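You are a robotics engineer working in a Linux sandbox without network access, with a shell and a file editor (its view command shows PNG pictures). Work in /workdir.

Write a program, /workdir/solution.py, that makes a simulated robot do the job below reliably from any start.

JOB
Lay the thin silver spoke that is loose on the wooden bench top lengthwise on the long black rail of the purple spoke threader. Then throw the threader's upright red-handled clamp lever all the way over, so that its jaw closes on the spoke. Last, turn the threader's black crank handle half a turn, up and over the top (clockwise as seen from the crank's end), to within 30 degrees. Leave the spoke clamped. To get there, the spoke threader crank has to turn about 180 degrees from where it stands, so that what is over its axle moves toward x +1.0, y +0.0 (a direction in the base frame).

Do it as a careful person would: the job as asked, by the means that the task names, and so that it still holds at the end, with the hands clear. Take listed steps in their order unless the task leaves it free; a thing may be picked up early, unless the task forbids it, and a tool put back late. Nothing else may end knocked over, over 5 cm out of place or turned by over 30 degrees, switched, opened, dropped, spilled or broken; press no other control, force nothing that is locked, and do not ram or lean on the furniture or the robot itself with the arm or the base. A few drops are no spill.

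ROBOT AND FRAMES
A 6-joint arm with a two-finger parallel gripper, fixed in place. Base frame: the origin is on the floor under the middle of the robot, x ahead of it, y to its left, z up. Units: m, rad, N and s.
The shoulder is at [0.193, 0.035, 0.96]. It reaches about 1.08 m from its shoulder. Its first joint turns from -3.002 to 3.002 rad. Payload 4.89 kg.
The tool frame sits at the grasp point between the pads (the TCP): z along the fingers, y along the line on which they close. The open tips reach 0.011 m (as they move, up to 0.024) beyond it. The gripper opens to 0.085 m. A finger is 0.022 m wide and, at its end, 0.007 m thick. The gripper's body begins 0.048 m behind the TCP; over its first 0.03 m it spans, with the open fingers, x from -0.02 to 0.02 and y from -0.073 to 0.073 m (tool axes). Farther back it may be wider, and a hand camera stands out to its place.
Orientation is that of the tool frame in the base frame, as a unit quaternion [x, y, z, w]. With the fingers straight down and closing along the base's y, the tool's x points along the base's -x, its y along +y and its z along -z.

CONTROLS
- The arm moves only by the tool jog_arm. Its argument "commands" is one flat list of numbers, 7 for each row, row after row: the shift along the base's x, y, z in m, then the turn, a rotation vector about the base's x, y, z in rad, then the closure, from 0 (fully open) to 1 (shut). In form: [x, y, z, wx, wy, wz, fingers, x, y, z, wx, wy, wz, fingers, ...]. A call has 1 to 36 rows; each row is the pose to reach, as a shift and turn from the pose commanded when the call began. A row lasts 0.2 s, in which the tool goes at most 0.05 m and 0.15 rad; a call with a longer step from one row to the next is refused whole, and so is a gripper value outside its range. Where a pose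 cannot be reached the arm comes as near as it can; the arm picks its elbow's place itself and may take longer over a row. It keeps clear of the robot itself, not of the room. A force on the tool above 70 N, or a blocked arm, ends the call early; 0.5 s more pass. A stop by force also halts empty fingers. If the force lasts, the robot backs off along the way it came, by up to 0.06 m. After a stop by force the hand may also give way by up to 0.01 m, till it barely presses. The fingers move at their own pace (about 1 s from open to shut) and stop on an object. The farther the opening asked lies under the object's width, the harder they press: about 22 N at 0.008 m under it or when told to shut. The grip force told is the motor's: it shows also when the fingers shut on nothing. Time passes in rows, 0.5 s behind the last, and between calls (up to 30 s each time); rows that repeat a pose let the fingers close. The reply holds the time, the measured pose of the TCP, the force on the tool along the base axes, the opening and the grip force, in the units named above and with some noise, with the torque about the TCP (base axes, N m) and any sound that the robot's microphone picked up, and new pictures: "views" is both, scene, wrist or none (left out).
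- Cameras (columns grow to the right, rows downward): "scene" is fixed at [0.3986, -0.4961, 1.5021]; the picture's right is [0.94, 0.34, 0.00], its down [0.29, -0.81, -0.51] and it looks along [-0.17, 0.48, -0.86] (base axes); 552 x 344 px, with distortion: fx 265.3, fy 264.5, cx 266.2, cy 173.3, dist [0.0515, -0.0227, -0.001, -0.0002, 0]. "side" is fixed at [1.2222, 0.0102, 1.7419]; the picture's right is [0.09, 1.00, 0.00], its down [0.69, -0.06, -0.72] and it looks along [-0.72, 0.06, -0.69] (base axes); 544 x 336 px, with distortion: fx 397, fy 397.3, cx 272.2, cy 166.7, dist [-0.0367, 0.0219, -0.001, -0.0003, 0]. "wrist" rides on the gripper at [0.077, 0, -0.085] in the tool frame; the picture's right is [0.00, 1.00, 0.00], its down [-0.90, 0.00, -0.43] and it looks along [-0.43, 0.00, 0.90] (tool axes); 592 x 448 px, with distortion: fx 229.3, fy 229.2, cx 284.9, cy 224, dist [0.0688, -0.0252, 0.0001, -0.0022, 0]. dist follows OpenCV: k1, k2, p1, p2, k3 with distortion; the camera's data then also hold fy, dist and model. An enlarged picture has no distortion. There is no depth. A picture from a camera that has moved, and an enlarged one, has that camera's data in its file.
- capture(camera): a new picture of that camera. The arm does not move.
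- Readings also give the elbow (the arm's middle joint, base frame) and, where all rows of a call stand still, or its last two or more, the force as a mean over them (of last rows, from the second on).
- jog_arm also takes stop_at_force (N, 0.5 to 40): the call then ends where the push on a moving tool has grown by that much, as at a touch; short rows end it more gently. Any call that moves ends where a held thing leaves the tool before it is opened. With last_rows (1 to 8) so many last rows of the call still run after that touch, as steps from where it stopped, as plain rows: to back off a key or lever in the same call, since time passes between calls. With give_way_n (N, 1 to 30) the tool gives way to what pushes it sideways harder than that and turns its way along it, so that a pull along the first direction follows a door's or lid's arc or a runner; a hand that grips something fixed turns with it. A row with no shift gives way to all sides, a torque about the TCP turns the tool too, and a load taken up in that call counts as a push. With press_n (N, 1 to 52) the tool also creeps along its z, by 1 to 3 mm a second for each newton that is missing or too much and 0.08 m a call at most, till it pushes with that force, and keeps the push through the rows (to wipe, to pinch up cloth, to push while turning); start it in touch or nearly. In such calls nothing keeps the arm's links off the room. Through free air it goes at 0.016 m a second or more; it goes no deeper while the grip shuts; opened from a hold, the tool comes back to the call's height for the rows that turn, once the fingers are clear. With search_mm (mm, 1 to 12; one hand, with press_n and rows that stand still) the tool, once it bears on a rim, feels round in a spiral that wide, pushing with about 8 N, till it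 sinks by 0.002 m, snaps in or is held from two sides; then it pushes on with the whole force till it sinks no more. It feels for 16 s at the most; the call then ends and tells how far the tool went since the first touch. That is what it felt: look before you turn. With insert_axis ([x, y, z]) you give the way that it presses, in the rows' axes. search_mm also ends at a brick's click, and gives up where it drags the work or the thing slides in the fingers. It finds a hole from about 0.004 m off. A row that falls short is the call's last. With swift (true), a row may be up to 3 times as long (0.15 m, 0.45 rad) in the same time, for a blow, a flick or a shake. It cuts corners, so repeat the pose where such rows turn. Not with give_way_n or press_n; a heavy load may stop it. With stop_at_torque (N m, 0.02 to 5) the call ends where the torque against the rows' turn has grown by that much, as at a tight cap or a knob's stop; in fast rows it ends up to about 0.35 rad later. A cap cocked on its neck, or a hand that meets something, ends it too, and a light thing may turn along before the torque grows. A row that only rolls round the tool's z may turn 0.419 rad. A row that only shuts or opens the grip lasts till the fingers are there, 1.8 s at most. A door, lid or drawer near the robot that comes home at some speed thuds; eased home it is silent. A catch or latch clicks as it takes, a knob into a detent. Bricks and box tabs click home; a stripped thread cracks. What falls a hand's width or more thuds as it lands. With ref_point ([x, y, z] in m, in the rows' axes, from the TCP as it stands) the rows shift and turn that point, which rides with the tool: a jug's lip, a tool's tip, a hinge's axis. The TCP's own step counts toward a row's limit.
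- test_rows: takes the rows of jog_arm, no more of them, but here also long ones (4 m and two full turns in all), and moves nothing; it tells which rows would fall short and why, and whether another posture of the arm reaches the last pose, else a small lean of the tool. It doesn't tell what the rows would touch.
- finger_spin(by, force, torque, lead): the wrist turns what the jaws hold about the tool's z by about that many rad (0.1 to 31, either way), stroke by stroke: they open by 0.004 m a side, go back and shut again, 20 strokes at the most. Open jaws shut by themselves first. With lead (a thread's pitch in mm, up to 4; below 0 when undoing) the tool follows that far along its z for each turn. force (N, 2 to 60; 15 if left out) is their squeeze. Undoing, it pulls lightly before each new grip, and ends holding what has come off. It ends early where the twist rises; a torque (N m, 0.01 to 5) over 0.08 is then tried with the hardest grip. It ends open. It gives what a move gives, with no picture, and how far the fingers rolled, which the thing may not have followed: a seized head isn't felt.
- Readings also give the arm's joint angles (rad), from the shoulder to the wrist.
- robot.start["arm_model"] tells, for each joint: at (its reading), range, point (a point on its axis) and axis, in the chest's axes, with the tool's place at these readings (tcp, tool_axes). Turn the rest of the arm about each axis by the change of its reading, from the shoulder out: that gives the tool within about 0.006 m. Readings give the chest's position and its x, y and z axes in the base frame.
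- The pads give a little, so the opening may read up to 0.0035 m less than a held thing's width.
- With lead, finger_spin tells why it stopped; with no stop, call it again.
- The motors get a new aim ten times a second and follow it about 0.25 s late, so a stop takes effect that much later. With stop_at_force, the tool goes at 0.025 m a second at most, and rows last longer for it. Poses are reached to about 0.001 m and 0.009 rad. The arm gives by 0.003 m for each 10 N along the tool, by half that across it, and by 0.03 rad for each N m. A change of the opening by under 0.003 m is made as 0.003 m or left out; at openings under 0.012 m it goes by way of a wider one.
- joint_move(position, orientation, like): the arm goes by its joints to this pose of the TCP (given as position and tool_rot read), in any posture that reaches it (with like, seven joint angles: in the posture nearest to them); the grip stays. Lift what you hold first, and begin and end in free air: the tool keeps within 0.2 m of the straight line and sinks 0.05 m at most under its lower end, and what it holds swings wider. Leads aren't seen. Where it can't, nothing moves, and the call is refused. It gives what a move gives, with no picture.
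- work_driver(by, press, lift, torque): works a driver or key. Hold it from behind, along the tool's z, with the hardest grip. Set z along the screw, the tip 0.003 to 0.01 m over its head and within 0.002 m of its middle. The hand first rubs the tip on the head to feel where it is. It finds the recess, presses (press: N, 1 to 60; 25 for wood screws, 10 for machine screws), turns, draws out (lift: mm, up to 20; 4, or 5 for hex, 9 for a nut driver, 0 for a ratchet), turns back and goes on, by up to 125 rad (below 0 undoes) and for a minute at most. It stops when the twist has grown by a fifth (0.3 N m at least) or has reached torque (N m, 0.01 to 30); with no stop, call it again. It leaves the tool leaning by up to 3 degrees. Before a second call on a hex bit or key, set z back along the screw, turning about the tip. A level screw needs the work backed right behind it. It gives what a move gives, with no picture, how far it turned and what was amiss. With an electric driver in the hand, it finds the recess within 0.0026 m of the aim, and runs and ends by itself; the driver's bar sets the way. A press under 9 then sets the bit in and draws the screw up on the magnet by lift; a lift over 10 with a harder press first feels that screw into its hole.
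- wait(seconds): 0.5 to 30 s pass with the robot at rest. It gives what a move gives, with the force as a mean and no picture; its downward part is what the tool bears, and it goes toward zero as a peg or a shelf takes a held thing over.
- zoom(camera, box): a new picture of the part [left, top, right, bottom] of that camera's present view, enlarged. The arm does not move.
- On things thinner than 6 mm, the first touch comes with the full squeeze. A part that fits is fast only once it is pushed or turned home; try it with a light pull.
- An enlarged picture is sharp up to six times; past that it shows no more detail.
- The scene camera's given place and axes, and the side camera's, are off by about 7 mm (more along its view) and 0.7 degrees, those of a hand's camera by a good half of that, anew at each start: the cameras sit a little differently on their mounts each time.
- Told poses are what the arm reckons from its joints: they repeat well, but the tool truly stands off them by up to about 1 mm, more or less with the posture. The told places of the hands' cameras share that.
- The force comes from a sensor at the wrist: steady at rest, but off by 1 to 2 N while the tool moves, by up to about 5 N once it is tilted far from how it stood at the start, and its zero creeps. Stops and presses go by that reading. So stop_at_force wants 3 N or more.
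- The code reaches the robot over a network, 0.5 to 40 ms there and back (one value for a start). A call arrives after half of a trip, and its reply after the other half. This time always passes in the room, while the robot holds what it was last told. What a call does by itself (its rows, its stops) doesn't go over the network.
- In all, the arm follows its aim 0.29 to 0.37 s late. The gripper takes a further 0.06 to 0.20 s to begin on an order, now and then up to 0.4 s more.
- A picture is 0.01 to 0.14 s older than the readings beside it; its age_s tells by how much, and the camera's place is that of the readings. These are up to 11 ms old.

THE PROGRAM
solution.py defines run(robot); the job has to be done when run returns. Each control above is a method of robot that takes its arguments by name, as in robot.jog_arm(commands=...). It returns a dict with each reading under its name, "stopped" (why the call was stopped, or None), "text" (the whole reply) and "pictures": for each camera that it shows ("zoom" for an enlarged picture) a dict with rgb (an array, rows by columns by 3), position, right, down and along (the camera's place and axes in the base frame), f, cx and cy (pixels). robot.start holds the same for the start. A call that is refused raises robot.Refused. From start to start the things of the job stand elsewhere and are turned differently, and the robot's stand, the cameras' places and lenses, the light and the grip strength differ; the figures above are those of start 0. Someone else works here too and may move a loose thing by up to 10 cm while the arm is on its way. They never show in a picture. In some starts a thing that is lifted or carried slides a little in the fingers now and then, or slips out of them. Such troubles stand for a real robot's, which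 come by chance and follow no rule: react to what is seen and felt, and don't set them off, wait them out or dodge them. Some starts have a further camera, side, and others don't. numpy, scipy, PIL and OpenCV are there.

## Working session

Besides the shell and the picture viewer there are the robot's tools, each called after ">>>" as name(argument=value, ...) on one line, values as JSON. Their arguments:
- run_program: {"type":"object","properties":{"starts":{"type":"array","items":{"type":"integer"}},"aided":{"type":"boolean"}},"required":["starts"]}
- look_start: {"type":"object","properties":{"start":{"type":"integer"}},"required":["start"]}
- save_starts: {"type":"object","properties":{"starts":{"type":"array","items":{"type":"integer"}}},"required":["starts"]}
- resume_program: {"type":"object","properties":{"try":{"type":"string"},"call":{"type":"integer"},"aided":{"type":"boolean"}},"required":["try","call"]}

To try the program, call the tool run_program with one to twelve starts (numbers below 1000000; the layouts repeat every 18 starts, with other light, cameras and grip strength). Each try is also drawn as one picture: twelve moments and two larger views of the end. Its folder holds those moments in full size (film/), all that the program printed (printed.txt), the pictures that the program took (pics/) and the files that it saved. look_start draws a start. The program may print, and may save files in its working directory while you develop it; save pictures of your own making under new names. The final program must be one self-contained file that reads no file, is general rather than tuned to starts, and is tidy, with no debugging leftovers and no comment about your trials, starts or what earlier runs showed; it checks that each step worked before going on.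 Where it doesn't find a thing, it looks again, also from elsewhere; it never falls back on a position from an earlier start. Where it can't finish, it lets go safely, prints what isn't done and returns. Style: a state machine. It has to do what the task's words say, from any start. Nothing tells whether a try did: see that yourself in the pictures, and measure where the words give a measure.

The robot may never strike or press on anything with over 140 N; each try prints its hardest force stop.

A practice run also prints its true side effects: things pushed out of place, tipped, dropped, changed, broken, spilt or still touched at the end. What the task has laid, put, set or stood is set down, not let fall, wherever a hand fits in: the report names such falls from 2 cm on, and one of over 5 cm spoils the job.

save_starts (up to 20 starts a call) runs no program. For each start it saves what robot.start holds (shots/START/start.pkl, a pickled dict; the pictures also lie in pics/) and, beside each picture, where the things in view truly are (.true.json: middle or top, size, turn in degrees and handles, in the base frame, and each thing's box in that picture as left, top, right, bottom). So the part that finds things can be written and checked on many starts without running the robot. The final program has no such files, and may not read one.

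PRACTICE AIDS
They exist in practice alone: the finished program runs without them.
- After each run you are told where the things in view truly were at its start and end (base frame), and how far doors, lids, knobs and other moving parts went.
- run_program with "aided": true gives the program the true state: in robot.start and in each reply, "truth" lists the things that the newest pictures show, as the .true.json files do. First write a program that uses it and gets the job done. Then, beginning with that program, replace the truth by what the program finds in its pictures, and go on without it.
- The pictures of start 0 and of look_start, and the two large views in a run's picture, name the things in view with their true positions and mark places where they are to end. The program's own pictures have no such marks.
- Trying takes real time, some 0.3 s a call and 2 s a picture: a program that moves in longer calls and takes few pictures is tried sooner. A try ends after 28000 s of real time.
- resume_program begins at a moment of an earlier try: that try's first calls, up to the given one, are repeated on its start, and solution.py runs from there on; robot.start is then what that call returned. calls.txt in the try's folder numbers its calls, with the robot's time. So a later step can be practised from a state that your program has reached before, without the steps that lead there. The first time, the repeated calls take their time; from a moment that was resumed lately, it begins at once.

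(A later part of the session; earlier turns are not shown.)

View /workdir/v/m0.png

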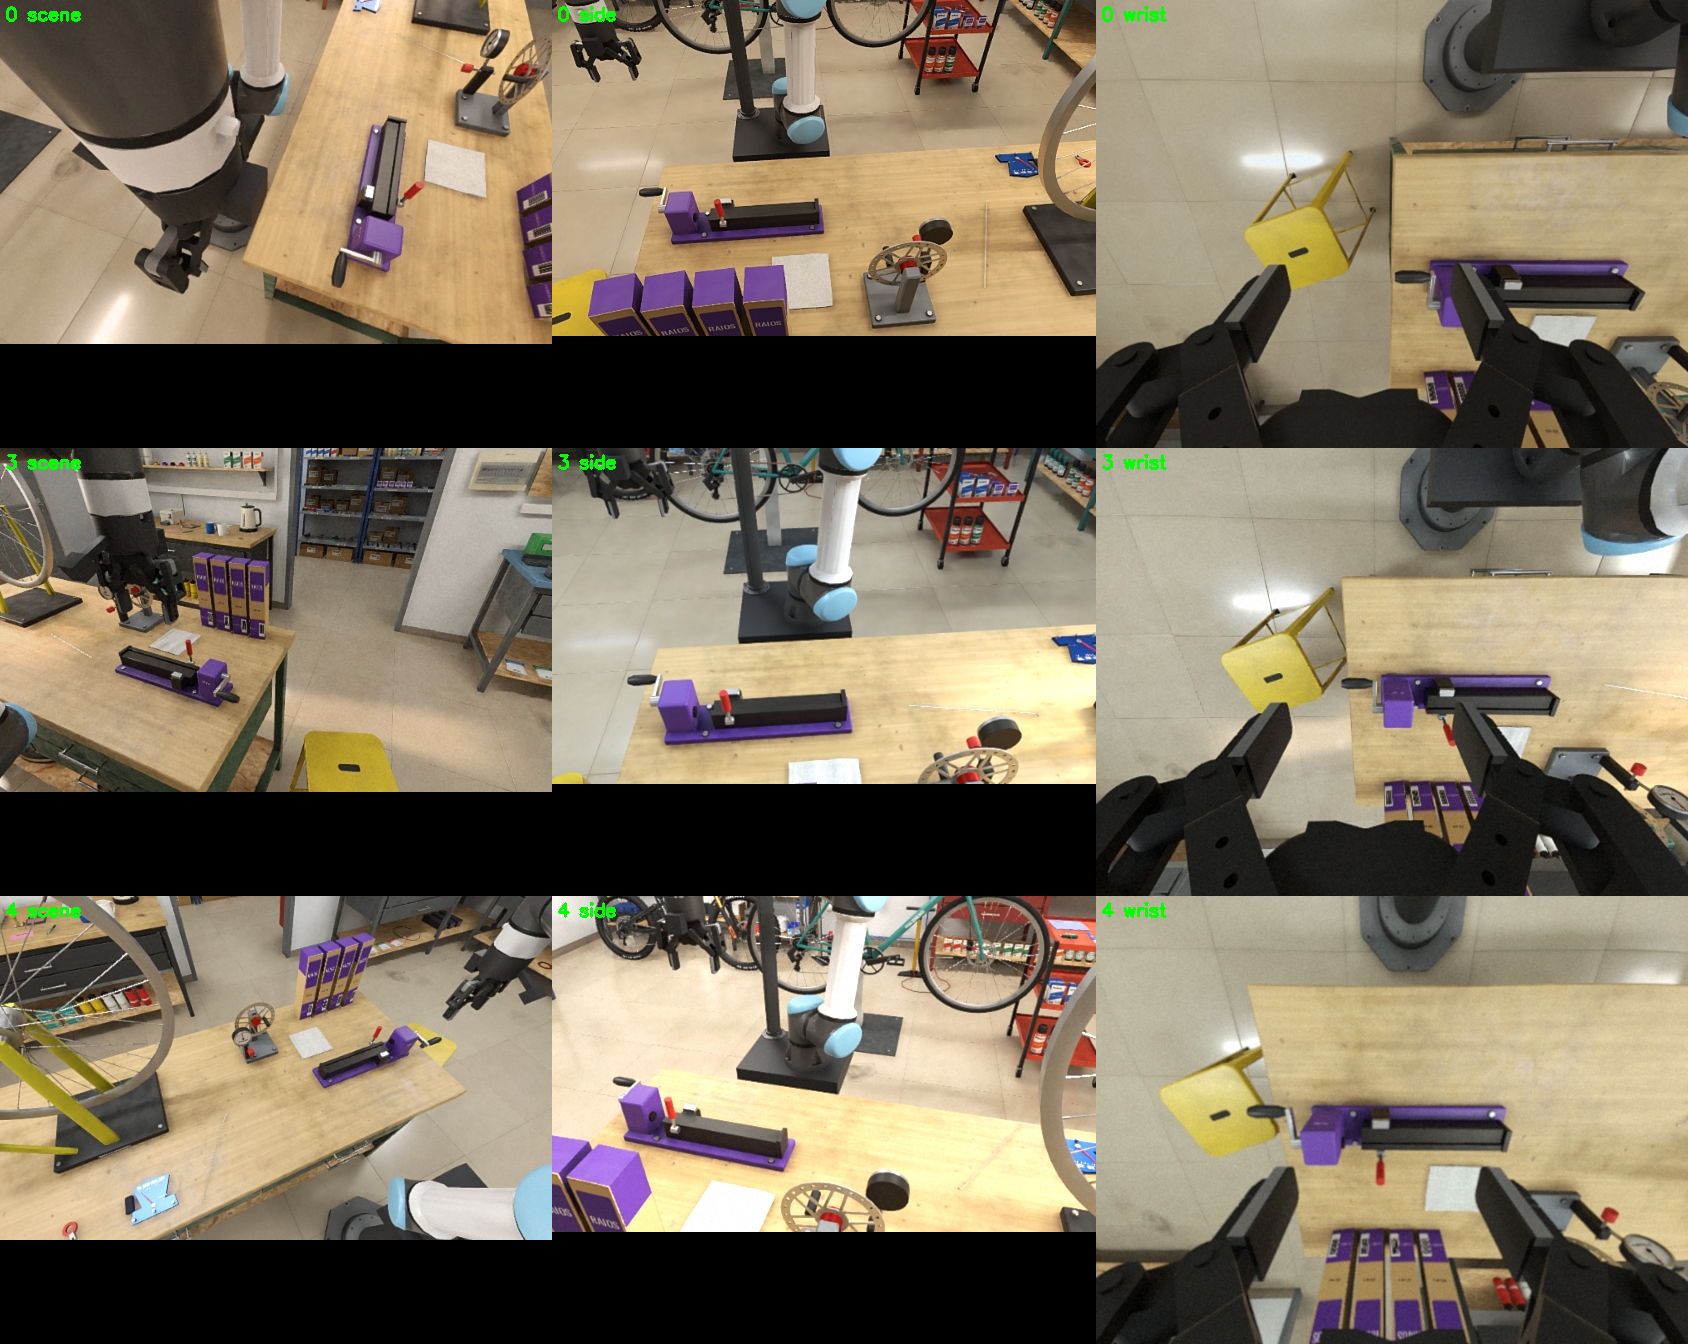

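View /workdir/v/m1.png

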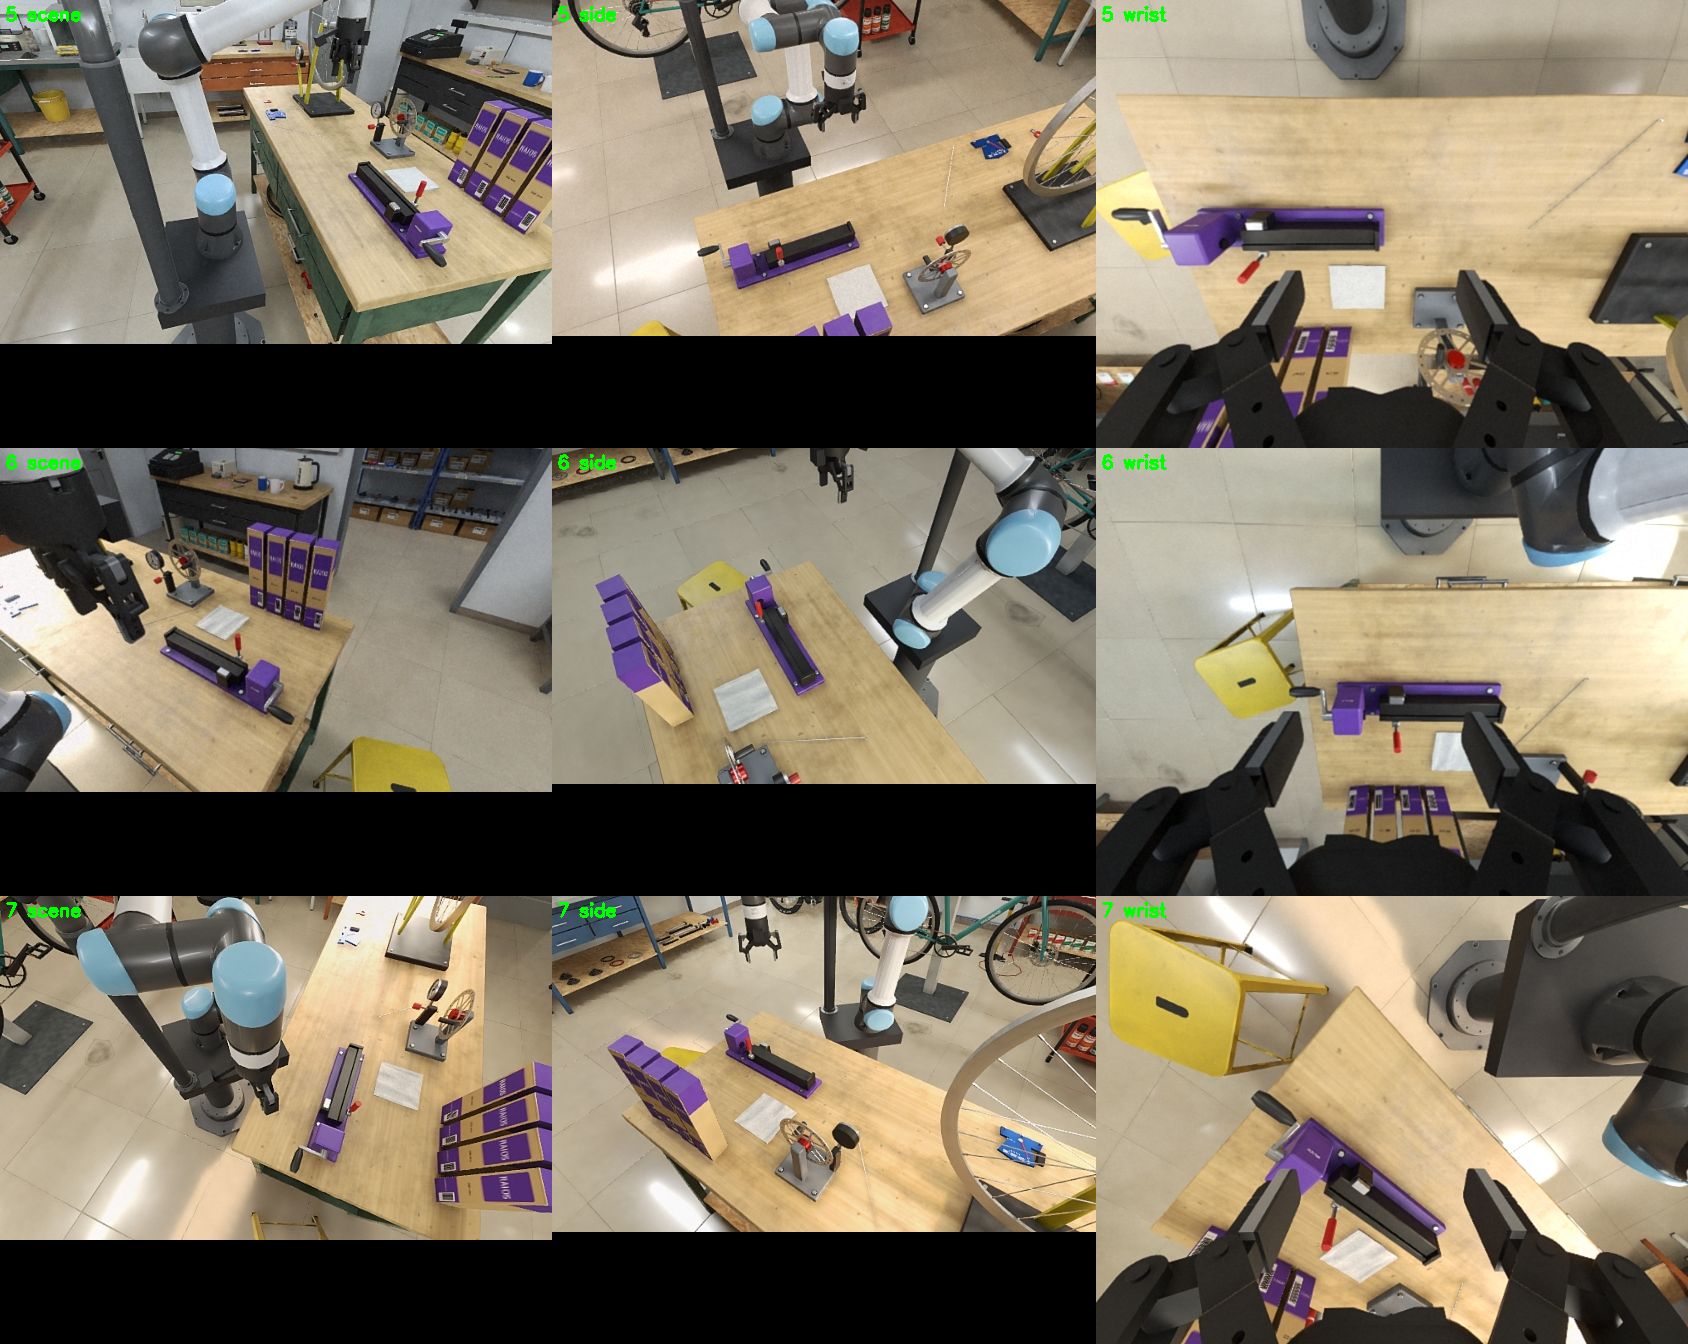

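View /workdir/v/m2.png

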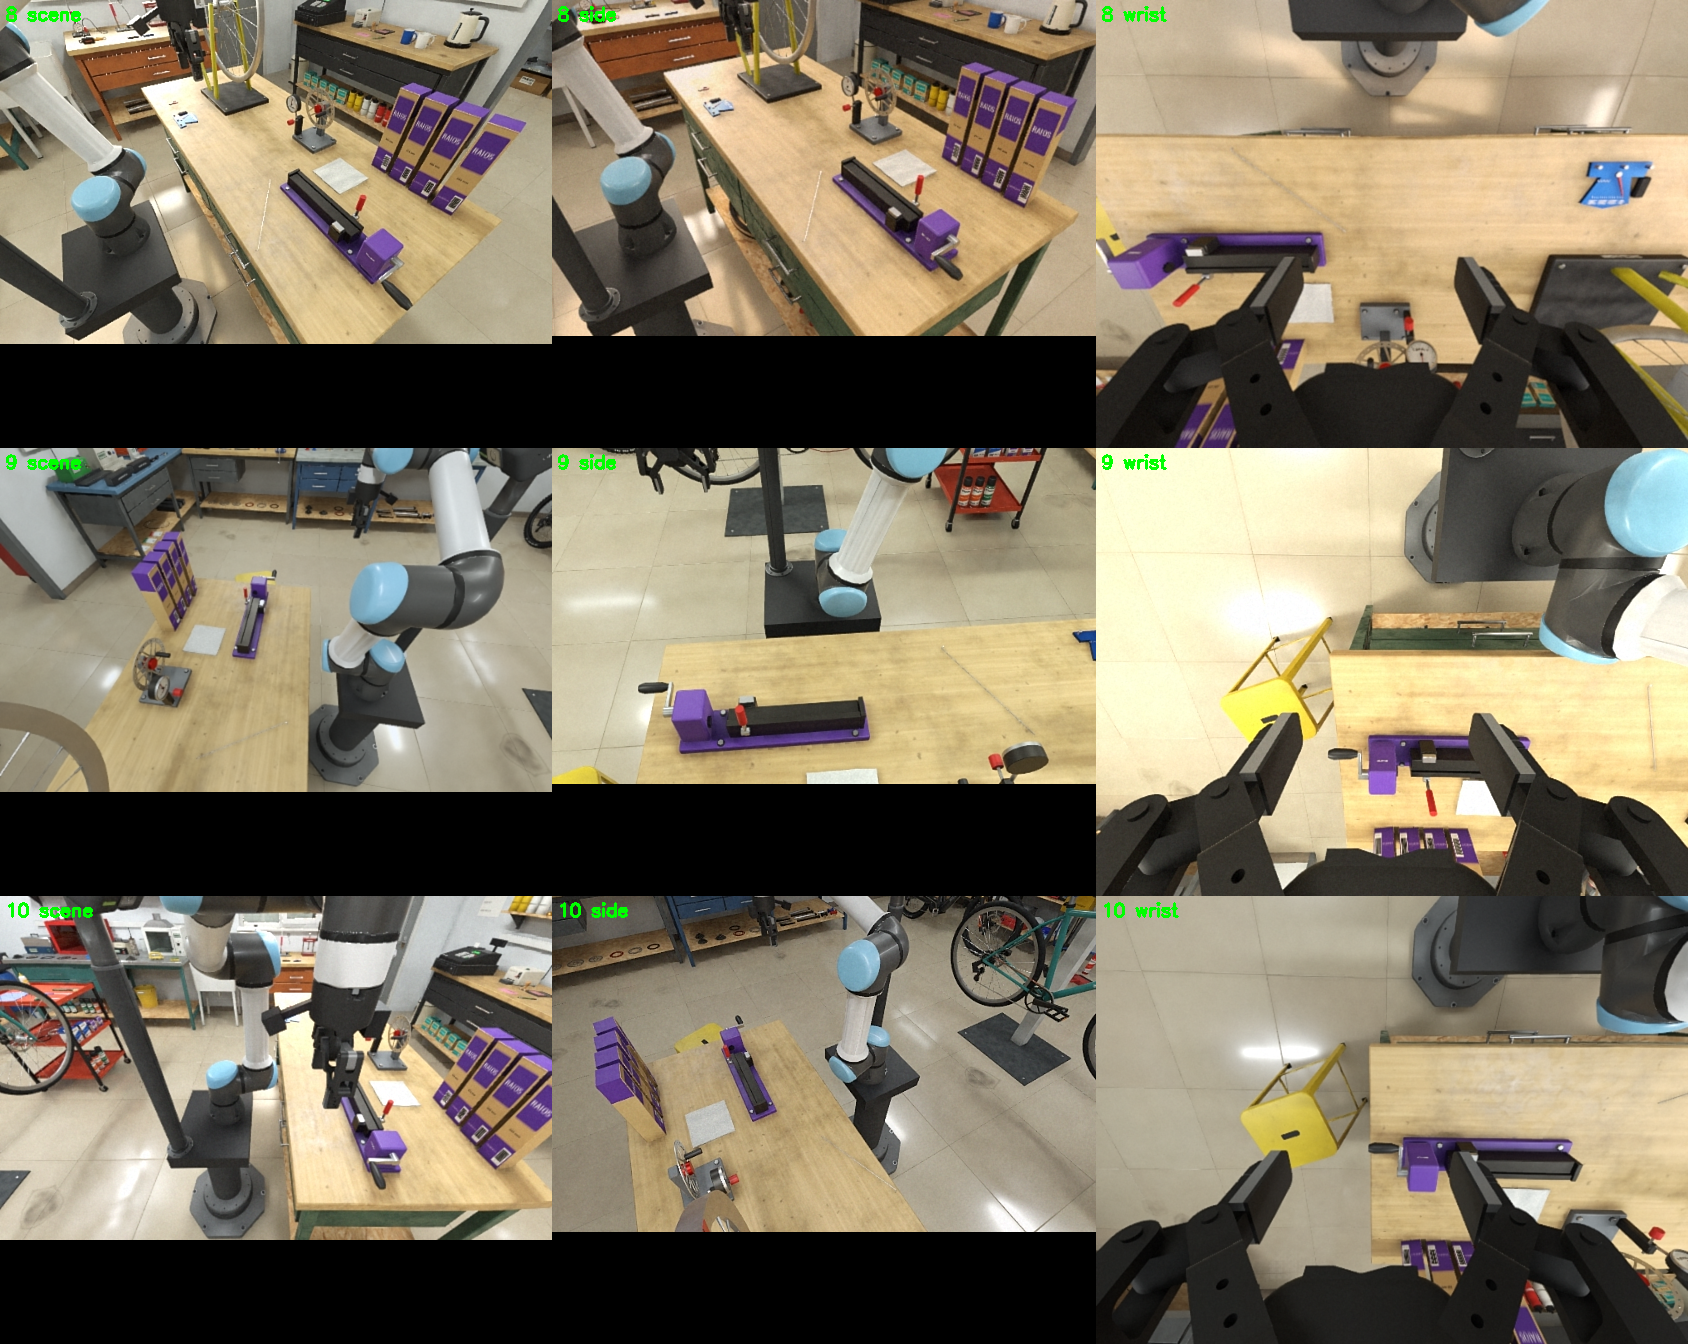

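```bash
cd /workdir; cat > solution.py <<'E'
import numpy as np, pickle
from scipy.spatial.transform import Rotation as Rot

def run(robot):
    st=dict(p=np.array(robot.start['position']),R=Rot.from_quat(robot.start['tool_rot']))
    log=[]
    def go(p,R,g=0.0,views='wrist'):
        p=np.array(p,float)
        d=p-st['p']; w=(R*st['R'].inv()).as_rotvec()
        n=int(max(np.linalg.norm(d)/0.04,np.linalg.norm(w)/0.13))+1
        rows=[]
        for i in range(1,n+1):
            rows+=list(d*i/n)+list(w*i/n)+[g]
        rows+=(list(d)+list(w)+[g])*2
        r=robot.jog_arm(commands=[float(x) for x in rows],views=views)
        st['p']=p; st['R']=R
        print(r['text'])
        log.append(r)
        return r
    def down(yaw,tilt=0):
        return Rot.from_euler('z',yaw,degrees=True)*Rot.from_euler('y',tilt,degrees=True)*Rot.from_quat([0,1,0,0])
    def zoom(box,c='wrist'):
        r=robot.zoom(camera=c,box=box); log.append(r); print(r['text'])
    go([0.55,-0.15,1.2],down(0))
    zoom([148,112,444,336])
    go([0.56,-0.1,1.08],down(0))
    zoom([148,112,444,336])
    go([0.56,-0.22,1.08],down(0))
    zoom([148,112,444,336])
    go([0.56,-0.33,1.08],down(0))
    zoom([148,112,444,336])
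    go([0.56,0.03,1.08],down(0))
    zoom([148,112,444,336])
    go([0.55,-0.15,1.08],down(-90))
    zoom([148,112,444,336])
    go([0.55,-0.15,1.08],down(-90,-30))
    zoom([148,112,444,336])
    go([0.55,0.05,1.12],down(0))
    go([0.55,0.3,1.25],down(0),views='both')
    go([0.62,0.45,1.1],down(0),views='both')
    zoom([148,112,444,336])
    r=robot.capture(camera='side');log.append(r)
    zoom([70,170,290,260],'side')
    zoom([80,180,190,250],'side')
    zoom([320,100,440,300],'scene')
    pickle.dump(log,open('log.pkl','wb'))
E
```

```text
(no output)
```

>>> run_program(starts=[0], aided=true)

```text
start 0: the program ran to its end; ended at 26 s after 22 calls; force stops 0; side effects: spoke clamp was not taken as far as it goes; picture: runs/002_start0/film.png
truly, at the start (base frame, m): blank spoke middle [0.658, 0.482, 0.902], turned -22.0 degrees; spoke threader rail top [0.55, -0.1, 0.96], turned -90.0 degrees; spoke clamp lever middle [0.59, -0.18, 1.002], turned to 0.0 degrees (shut 0.0, open 60.0); spoke threader crank middle [0.509, -0.353, 0.985], turned to 90.0 degrees (shut 0.0, open 360.0); thread rolling die middle [0.564, -0.254, 0.962], turned to 90.0 degrees (shut 0.0, open 360.0); spoke clamp jaw middle [0.522, -0.18, 0.965], slid to 0.0 (shut 0.0, open 0.034)
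truly, at the end (base frame, m): blank spoke middle [0.658, 0.482, 0.902], turned -22.0 degrees; spoke threader rail top [0.55, -0.1, 0.96], turned -90.0 degrees; spoke clamp lever middle [0.59, -0.18, 1.002], turned to 0.0 degrees (shut 0.0, open 60.0); spoke threader crank middle [0.509, -0.353, 0.985], turned to 90.0 degrees (shut 0.0, open 360.0); rotor feeler middle [0.714, 0.275, 0.995], slid to 0.0 (shut 0.0, open 0.02); rotor on the gauge middle [0.797, 0.217, 1.05], turned to 0.0 degrees (shut 0.0, open 360.0); spoke tension meter middle [0.4, 0.7, 0.91], turned -90.0 degrees; wheel in the truing stand middle [0.7, 0.78, 1.32], turned to 0.0 degrees (shut 0.0, open 360.0)
truly, parts that move: spoke clamp lever turns from 0 (shut) to 60 (open) degrees: 0 at the start, 0 to 0 on the way, 0 at the end; spoke threader crank turns from 0 (shut) to 360 (open) degrees: 90 at the start, 90 to 90 on the way, 90 at the end; thread rolling die turns from 0 (shut) to 360 (open) degrees: 90 at the start, 90 to 90 on the way, 90 at the end; spoke clamp jaw slides from 0 (shut) to 34 (open) mm: 0 at the start, 0 to 0 on the way, 0 at the end; rotor on the gauge turns from 0 (shut) to 360 (open) degrees: 0 at the start, 0 to 0 on the way, 0 at the end; rotor feeler slides from 0 (shut) to 20 (open) mm: 0 at the start, 0 to 0 on the way, 0 at the end; gauge needle turns from 0 (shut) to 270 (open) degrees: 135 at the start, 135 to 135 on the way, 135 at the end; wheel in the truing stand turns from 0 (shut) to 360 (open) degrees: 0 at the start, 0 to 0 on the way, 0 at the end
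n force: [0.4, -0.07, 0.32]
ft_torque: [-0.02, 0.06, 0.0]
gripper_width: 0.0853
grasp_force: 0.2
joint angles: [-0.562, 0.014, 0.0, 1.719, 1.738, 1.571, 1.009]
elbow: [0.069, 0.0029, 1.385]
joints allow a turn about the tool's z of: [1.92, -4.014]
chest position: [-0.0002, -0.0001, 0.96]
chest axes: [[1.0, 0.0, 0.0], [0.0, 1.0, 0.0], [0.0, 0.0, 1.0]]
2.04 times; it has an f, cx and cy of its own
time: 17.6
position: [0.5499, -0.1496, 1.0805]
tool_rot: [0.684, 0.683, -0.182, 0.183]
ft_force: [2.3, -1.4, 0.4]
mean force: [2.14, -1.28, 0.43]
ft_torque: [0.27, 0.28, -0.17]
gripper_width: 0.0853
grasp_force: 0.1
joint angles: [-0.335, -0.003, 0.0, 1.869, 2.053, 2.059, 1.189]
elbow: [0.061, 0.007, 1.385]
joints allow a turn about the tool's z of: [1.745, -4.189]
chest position: [-0.0002, -0.0001, 0.96]
chest axes: [[1.0, 0.0, 0.0], [0.0, 1.0, 0.0], [0.0, 0.0, 1.0]]
2.04 times; it has an f, cx and cy of its own
time: 21.3
position: [0.5496, 0.05, 1.1202]
tool_rot: [0.0, 1.0, 0.001, 0.001]
ft_force: [0.4, -1.1, 0.4]
mean force: [0.23, -0.55, 0.14]
ft_torque: [0.15, 0.04, 0.0]
gripper_width: 0.0853
grasp_force: 0.0
joint angles: [-0.176, -0.044, 0.0, 1.67, 1.628, 1.569, -0.175]
elbow: [0.0431, 0.01, 1.385]
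joints allow a turn about the tool's z of: [3.142, -2.793]
chest position: [-0.0002, -0.0001, 0.96]
chest axes: [[1.0, 0.0, 0.0], [0.0, 1.0, 0.0], [0.0, 0.0, 1.0]]
time: 24.0
position: [0.5494, 0.2995, 1.2501]
tool_rot: [0.001, 1.0, 0.001, 0.001]
ft_force: [0.5, -1.3, 0.3]
mean force: [0.34, -0.42, 0.69]
ft_torque: [0.19, 0.07, 0.0]
gripper_width: 0.0853
grasp_force: 0.0
joint angles: [0.312, 0.195, 0.0, 1.077, 1.274, 1.569, 0.314]
elbow: [0.1361, 0.0319, 1.377]
joints allow a turn about the tool's z of: [2.618, -3.316]
chest position: [-0.0002, -0.0001, 0.96]
chest axes: [[1.0, 0.0, 0.0], [0.0, 1.0, 0.0], [0.0, 0.0, 1.0]]
time: 26.3
position: [0.6194, 0.4498, 1.0999]
tool_rot: [0.001, 1.0, 0.001, 0.001]
ft_force: [-0.1, -0.7, 0.8]
mean force: [0.39, -0.19, 0.69]
ft_torque: [0.09, -0.01, 0.01]
gripper_width: 0.0853
grasp_force: 0.0
joint angles: [0.489, 0.525, 0.0, 1.011, 1.538, 1.569, 0.49]
elbow: [0.245, 0.106, 1.3281]
joints allow a turn about the tool's z of: [2.443, -3.491]
chest position: [-0.0002, -0.0001, 0.96]
chest axes: [[1.0, 0.0, 0.0], [0.0, 1.0, 0.0], [0.0, 0.0, 1.0]]
2.04 times; it has an f, cx and cy of its own
2.45 times; it has an f, cx and cy of its own
4.70 times; it has an f, cx and cy of its own
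1.74 times; it has an f, cx and cy of its own
```

```bash
cd /workdir; ls runs/002_start0 runs/002_start0/pics; cat runs/002_start0/calls.txt | cut -c1-200 | head -30; python3 -c "
import cv2,glob
for f in sorted(glob.glob('runs/002_start0/pics/*.png')): print(f,cv2.imread(f).shape)
"; cat runs/002_start0/pics/*zoom.json | head -c 600
```

```text
runs/002_start0:
calls.txt
film
film.png
log.pkl
pics
printed.txt
solution.py

runs/002_start0/pics:
000_scene.json
000_scene.png
000_side.json
000_side.png
000_wrist.json
000_wrist.png
001_wrist.json
001_wrist.png
002_zoom.json
002_zoom.png
003_wrist.json
003_wrist.png
005_zoom.json
005_zoom.png
006_wrist.json
006_wrist.png
007_zoom.json
007_zoom.png
008_wrist.json
008_wrist.png
009_zoom.json
009_zoom.png
010_wrist.json
010_wrist.png
012_zoom.json
012_zoom.png
013_wrist.json
013_wrist.png
014_zoom.json
014_zoom.png
015_wrist.json
015_wrist.png
017_zoom.json
017_zoom.png
018_wrist.json
018_wrist.png
019_scene.json
019_scene.png
019_wrist.json
019_wrist.png
020_scene.json
020_scene.png
020_wrist.json
020_wrist.png
021_zoom.json
021_zoom.png
022_side.json
022_side.png
023_zoom.json
023_zoom.png
024_zoom.json
024_zoom.png
025_zoom.json
025_zoom.png
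1 3.1 s jog_arm
2 3.1 s zoom
3 5.0 s jog_arm
4 5.0 s zoom
5 6.9 s jog_arm
6 6.9 s zoom
7 8.6 s jog_arm
8 8.7 s zoom
9 11.7 s jog_arm
10 11.8 s zoom
11 15.5 s jog_arm
12 15.5 s zoom
13 17.6 s jog_arm
14 17.6 s zoom
15 21.3 s jog_arm
16 24.0 s jog_arm
17 26.3 s jog_arm
18 26.4 s zoom
19 26.4 s capture
20 26.4 s zoom
21 26.4 s zoom
22 26.4 s zoom
runs/002_start0/pics/000_scene.png (344, 552, 3)
runs/002_start0/pics/000_side.png (336, 544, 3)
runs/002_start0/pics/000_wrist.png (448, 592, 3)
runs/002_start0/pics/001_wrist.png (448, 592, 3)
runs/002_start0/pics/002_zoom.png (450, 592, 3)
runs/002_start0/pics/003_wrist.png (448, 592, 3)
runs/002_start0/pics/005_zoom.png (450, 592, 3)
runs/002_start0/pics/006_wrist.png (448, 592, 3)
runs/002_start0/pics/007_zoom.png (450, 592, 3)
runs/002_start0/pics/008_wrist.png (448, 592, 3)
runs/002_start0/pics/009_zoom.png (450, 592, 3)
runs/002_start0/pics/010_wrist.png (448, 592, 3)
runs/002_start0/pics/012_zoom.png (450, 592, 3)
runs/002_start0/pics/013_wrist.png (448, 592, 3)
runs/002_start0/pics/014_zoom.png (450, 592, 3)
runs/002_start0/pics/015_wrist.png (448, 592, 3)
runs/002_start0/pics/017_zoom.png (450, 592, 3)
runs/002_start0/pics/018_wrist.png (448, 592, 3)
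runs/002_start0/pics/019_scene.png (344, 552, 3)
runs/002_start0/pics/019_wrist.png (448, 592, 3)
runs/002_start0/pics/020_scene.png (344, 552, 3)
runs/002_start0/pics/020_wrist.png (448, 592, 3)
runs/002_start0/pics/021_zoom.png (450, 592, 3)
runs/002_start0/pics/022_side.png (336, 544, 3)
runs/002_start0/pics/023_zoom.png (333, 544, 3)
runs/002_start0/pics/024_zoom.png (333, 544, 3)
runs/002_start0/pics/025_zoom.png (347, 552, 3)
{"position": [0.4739, -0.1495, 1.2837], "right": [0.0007, 1.0, -0.0001], "down": [0.9027, -0.0006, 0.4303], "along": [0.4303, -0.0005, -0.9027], "f": 467.5, "cx": 273.4, "cy": 225.1, "age_s": 0.026}{"position": [0.4836, -0.0995, 1.1638], "right": [0.0007, 1.0, -0.0001], "down": [0.9027, -0.0006, 0.4302], "along": [0.4302, -0.0004, -0.9027], "f": 467.5, "cx": 273.4, "cy": 225.1, "age_s": 0.034}{"position": [0.4829, -0.2197, 1.164], "right": [0.0008, 1.0, 0.0], "down": [0.9027, -0.0007, 0.4302], "along": [0.4302, -0.0003, -0.9027], "f": 467.5, "cx": 273.4, "cy": 225.1, "age_s": 0.02}{"position":
```

```bash
cd /workdir; cat > mm.py <<'E'
import cv2,sys,numpy as np,os
out=sys.argv[1]; cols=int(sys.argv[2]); fs=sys.argv[3:]
ims=[]
for f in fs:
    im=cv2.imread(f)
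    cv2.putText(im,'/'.join(f.split('/')[-3:]).replace('/pics/',' '),(5,15),0,0.45,(0,255,0),1)
    ims.append(im)
H=max(i.shape[0] for i in ims);W=max(i.shape[1] for i in ims)
ims=[np.pad(i,((0,H-i.shape[0]),(0,W-i.shape[1]),(0,0))) for i in ims]
while len(ims)%cols: ims.append(np.zeros((H,W,3),np.uint8))
cv2.imwrite(out,np.vstack([np.hstack(ims[i:i+cols]) for i in range(0,len(ims),cols)]))
E
P=runs/002_start0/pics; python3 mm.py v/a.png 3 $P/001_wrist.png $P/002_zoom.png $P/003_wrist.png $P/005_zoom.png $P/006_wrist.png $P/007_zoom.png $P/008_wrist.png $P/009_zoom.png $P/010_wrist.png;  python3 mm.py v/b.png 3 $P/013_wrist.png $P/014_zoom.png $P/015_wrist.png $P/017_zoom.png $P/019_wrist.png $P/020_wrist.png $P/021_zoom.png $P/024_zoom.png $P/025_zoom.png
```

```text
(no output)
```

View /workdir/v/a.png

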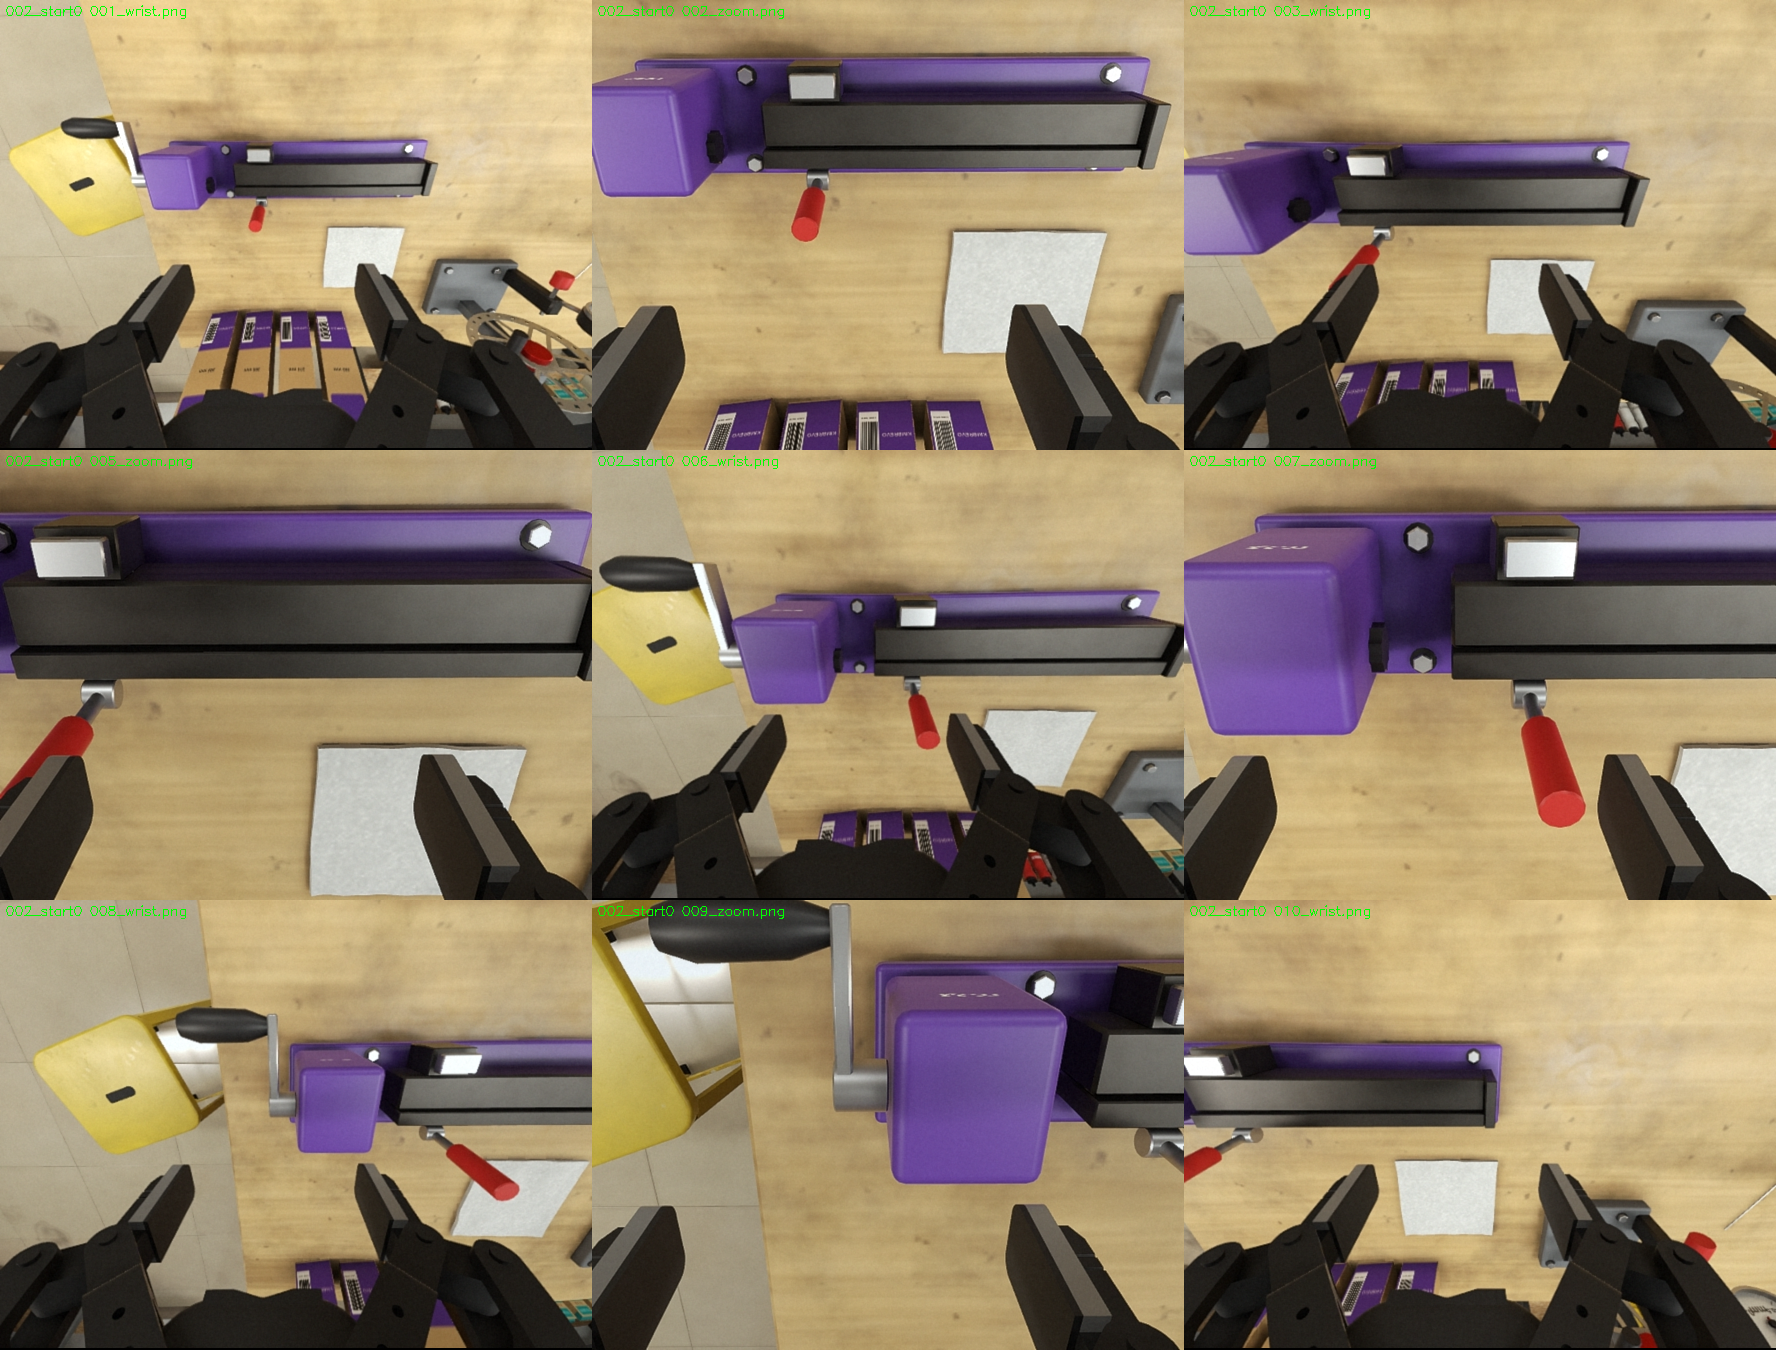

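View /workdir/v/b.png

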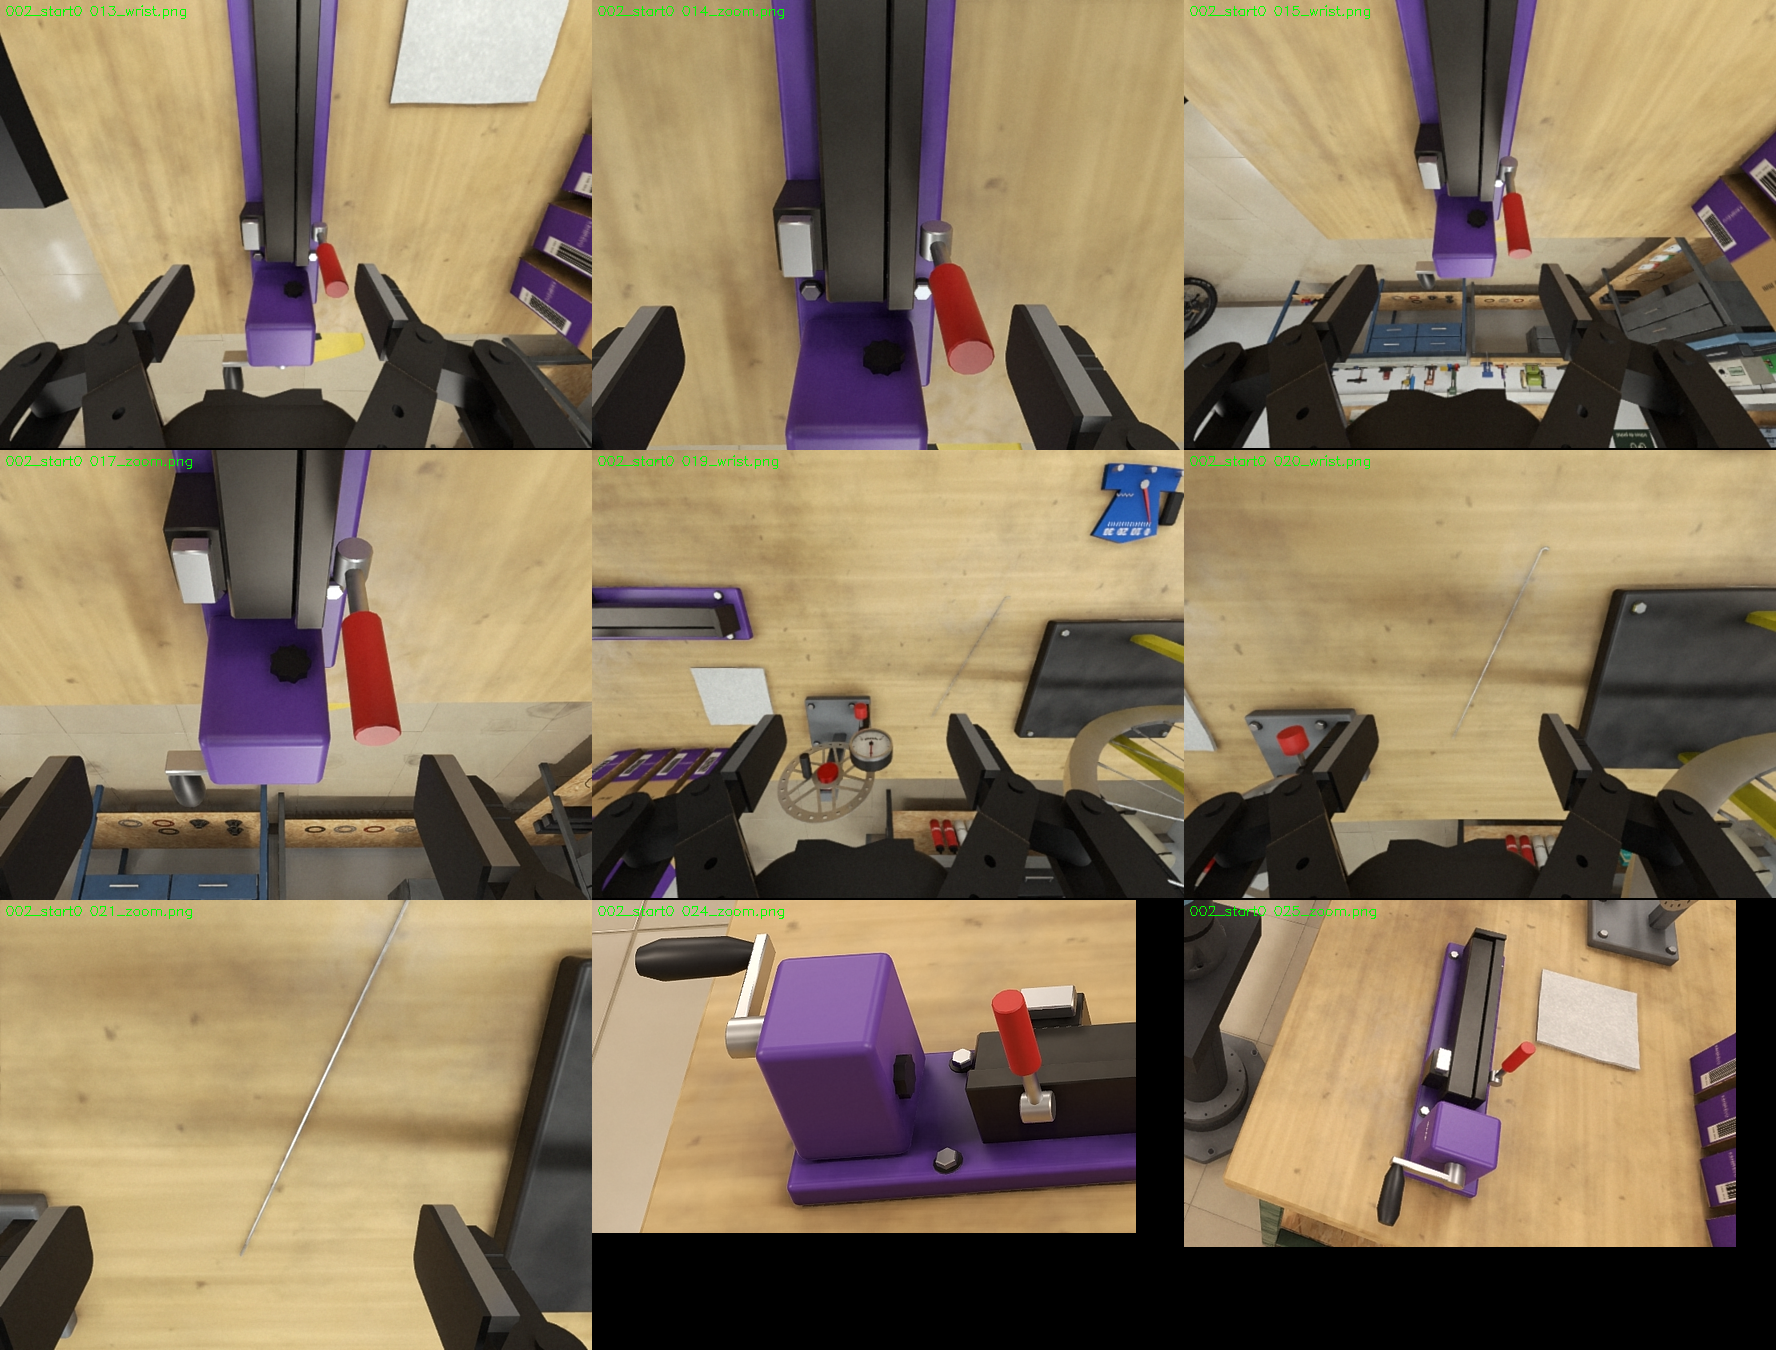

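```bash
cd /workdir; cat > lib.py <<'E'
import json,cv2,numpy as np
def load(path):
    d=json.load(open(path+'.json'))
    for k in('position','right','down','along'): d[k]=np.array(d[k],float)
    d['rgb']=cv2.imread(path+'.png')[:,:,::-1].copy()
    return d
def ray(c,px):
    K=np.array([[c['f'],0,c['cx']],[0,c.get('fy',c['f']),c['cy']],[0,0,1]])
    n=cv2.undistortPoints(np.array([[px]],float),K,np.array(c.get('dist',[0]*5),float))[0,0]
    d=c['right']*n[0]+c['down']*n[1]+c['along']
    return d/np.linalg.norm(d)
def tri(obs):
    A=np.zeros((3,3));b=np.zeros(3)
    for c,px in obs:
        d=ray(c,px);M=np.eye(3)-np.outer(d,d);A+=M;b+=M@c['position']
    return np.linalg.solve(A,b)
def onz(c,px,z):
    d=ray(c,px);return c['position']+d*(z-c['position'][2])/d[2]
E
cat > t1.py <<'E'
from lib import *
np.set_printoptions(precision=4,suppress=True)
P='runs/002_start0/pics/'
z2,z5,z7,z9,z14,z17=[load(P+n+'_zoom') for n in('002','005','007','009','014','017')]
w3,w6,w8,w10=[load(P+n+'_wrist') for n in('003','006','008','010')]
O=np.array([.55,-.1,.9])
print('head top near/right',tri([(z9,(473,110)),(z7,(184,113))])-O)
print('head top far/right',tri([(z9,(450,283)),(z7,(176,285))])-O)
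print('head top far/left',tri([(z9,(300,283)),(z7,(26,285))])-O)
print('rail near left',tri([(z5,(5,137)),(z7,(268,137)),(z2,(171,104))])-O)
print('fence far left',tri([(z5,(17,228)),(z7,(270,228))])-O)
print('fence near left',tri([(z5,(12,205)),(z7,(269,205))])-O)
print('jaw near left',tri([(z5,(31,89)),(z7,(320,89))])-O)
print('jaw far right',tri([(z5,(106,128)),(z7,(391,128))])-O)
print('lever top',tri([(z7,(377,358)),(z14,(378,356))])-O,tri([(z7,(377,358)),(z2,(213,228))])-O)
print('stop near',tri([(w3,(466,177)),(w10,(312,177)),(z2,(579,104))])-O)
print('stop far',tri([(w3,(450,226)),(w10,(311,226)),(z2,(563,169))])-O)
print('stop near in',tri([(w3,(451,177)),(w10,(302,177)),(z2,(565,104))])-O)
print('plate corner',tri([(w3,(444,143)),(w10,(317,145)),(z2,(558,60))])-O)
print('plate corner',tri([(z7,(73,68)),(z9,(285,66)),(z2,(44,62))])-O)
print('bolt',tri([(z7,(233,88)),(z9,(451,86)),(z2,(153,75))])-O)
print('bolt',tri([(z5,(537,86)),(z2,(521,74)),(w10,(289,157))])-O)
print('handle tip',tri([(w6,(8,123)),(w8,(176,125))])-O)
print('handle root',tri([(w6,(104,123)),(w8,(268,125))])-O)
print('die',tri([(z7,(195,197)),(z14,(291,356))])-O)
E
python3 t1.py
```

```text
head top near/right [-0.0293 -0.1539  0.0843]
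head top far/right [ 0.0353 -0.159   0.1044]
head top far/left [ 0.0352 -0.2192  0.1045]
rail near left [-0.0116 -0.1216  0.054 ]
fence far left [ 0.0301 -0.1214  0.0638]
fence near left [ 0.0189 -0.1218  0.0623]
jaw near left [-0.0342 -0.1003  0.064 ]
jaw far right [-0.0189 -0.0701  0.0683]
lever top [ 0.0385 -0.0838  0.1398] [ 0.0418 -0.0846  0.1402]
stop near [-0.0163  0.1541  0.0664]
stop far [0.0303 0.1557 0.0659]
stop near in [-0.0154  0.1458  0.0625]
plate corner [-0.0373  0.164   0.0115]
plate corner [-0.0362 -0.2238  0.0097]
bolt [-0.0277 -0.1399  0.0195]
bolt [-0.0276  0.1347  0.0198]
handle tip [-0.059  -0.3041  0.0897]
handle root [-0.0596 -0.2414  0.0894]
die [ 0.013  -0.1553  0.0581]
```

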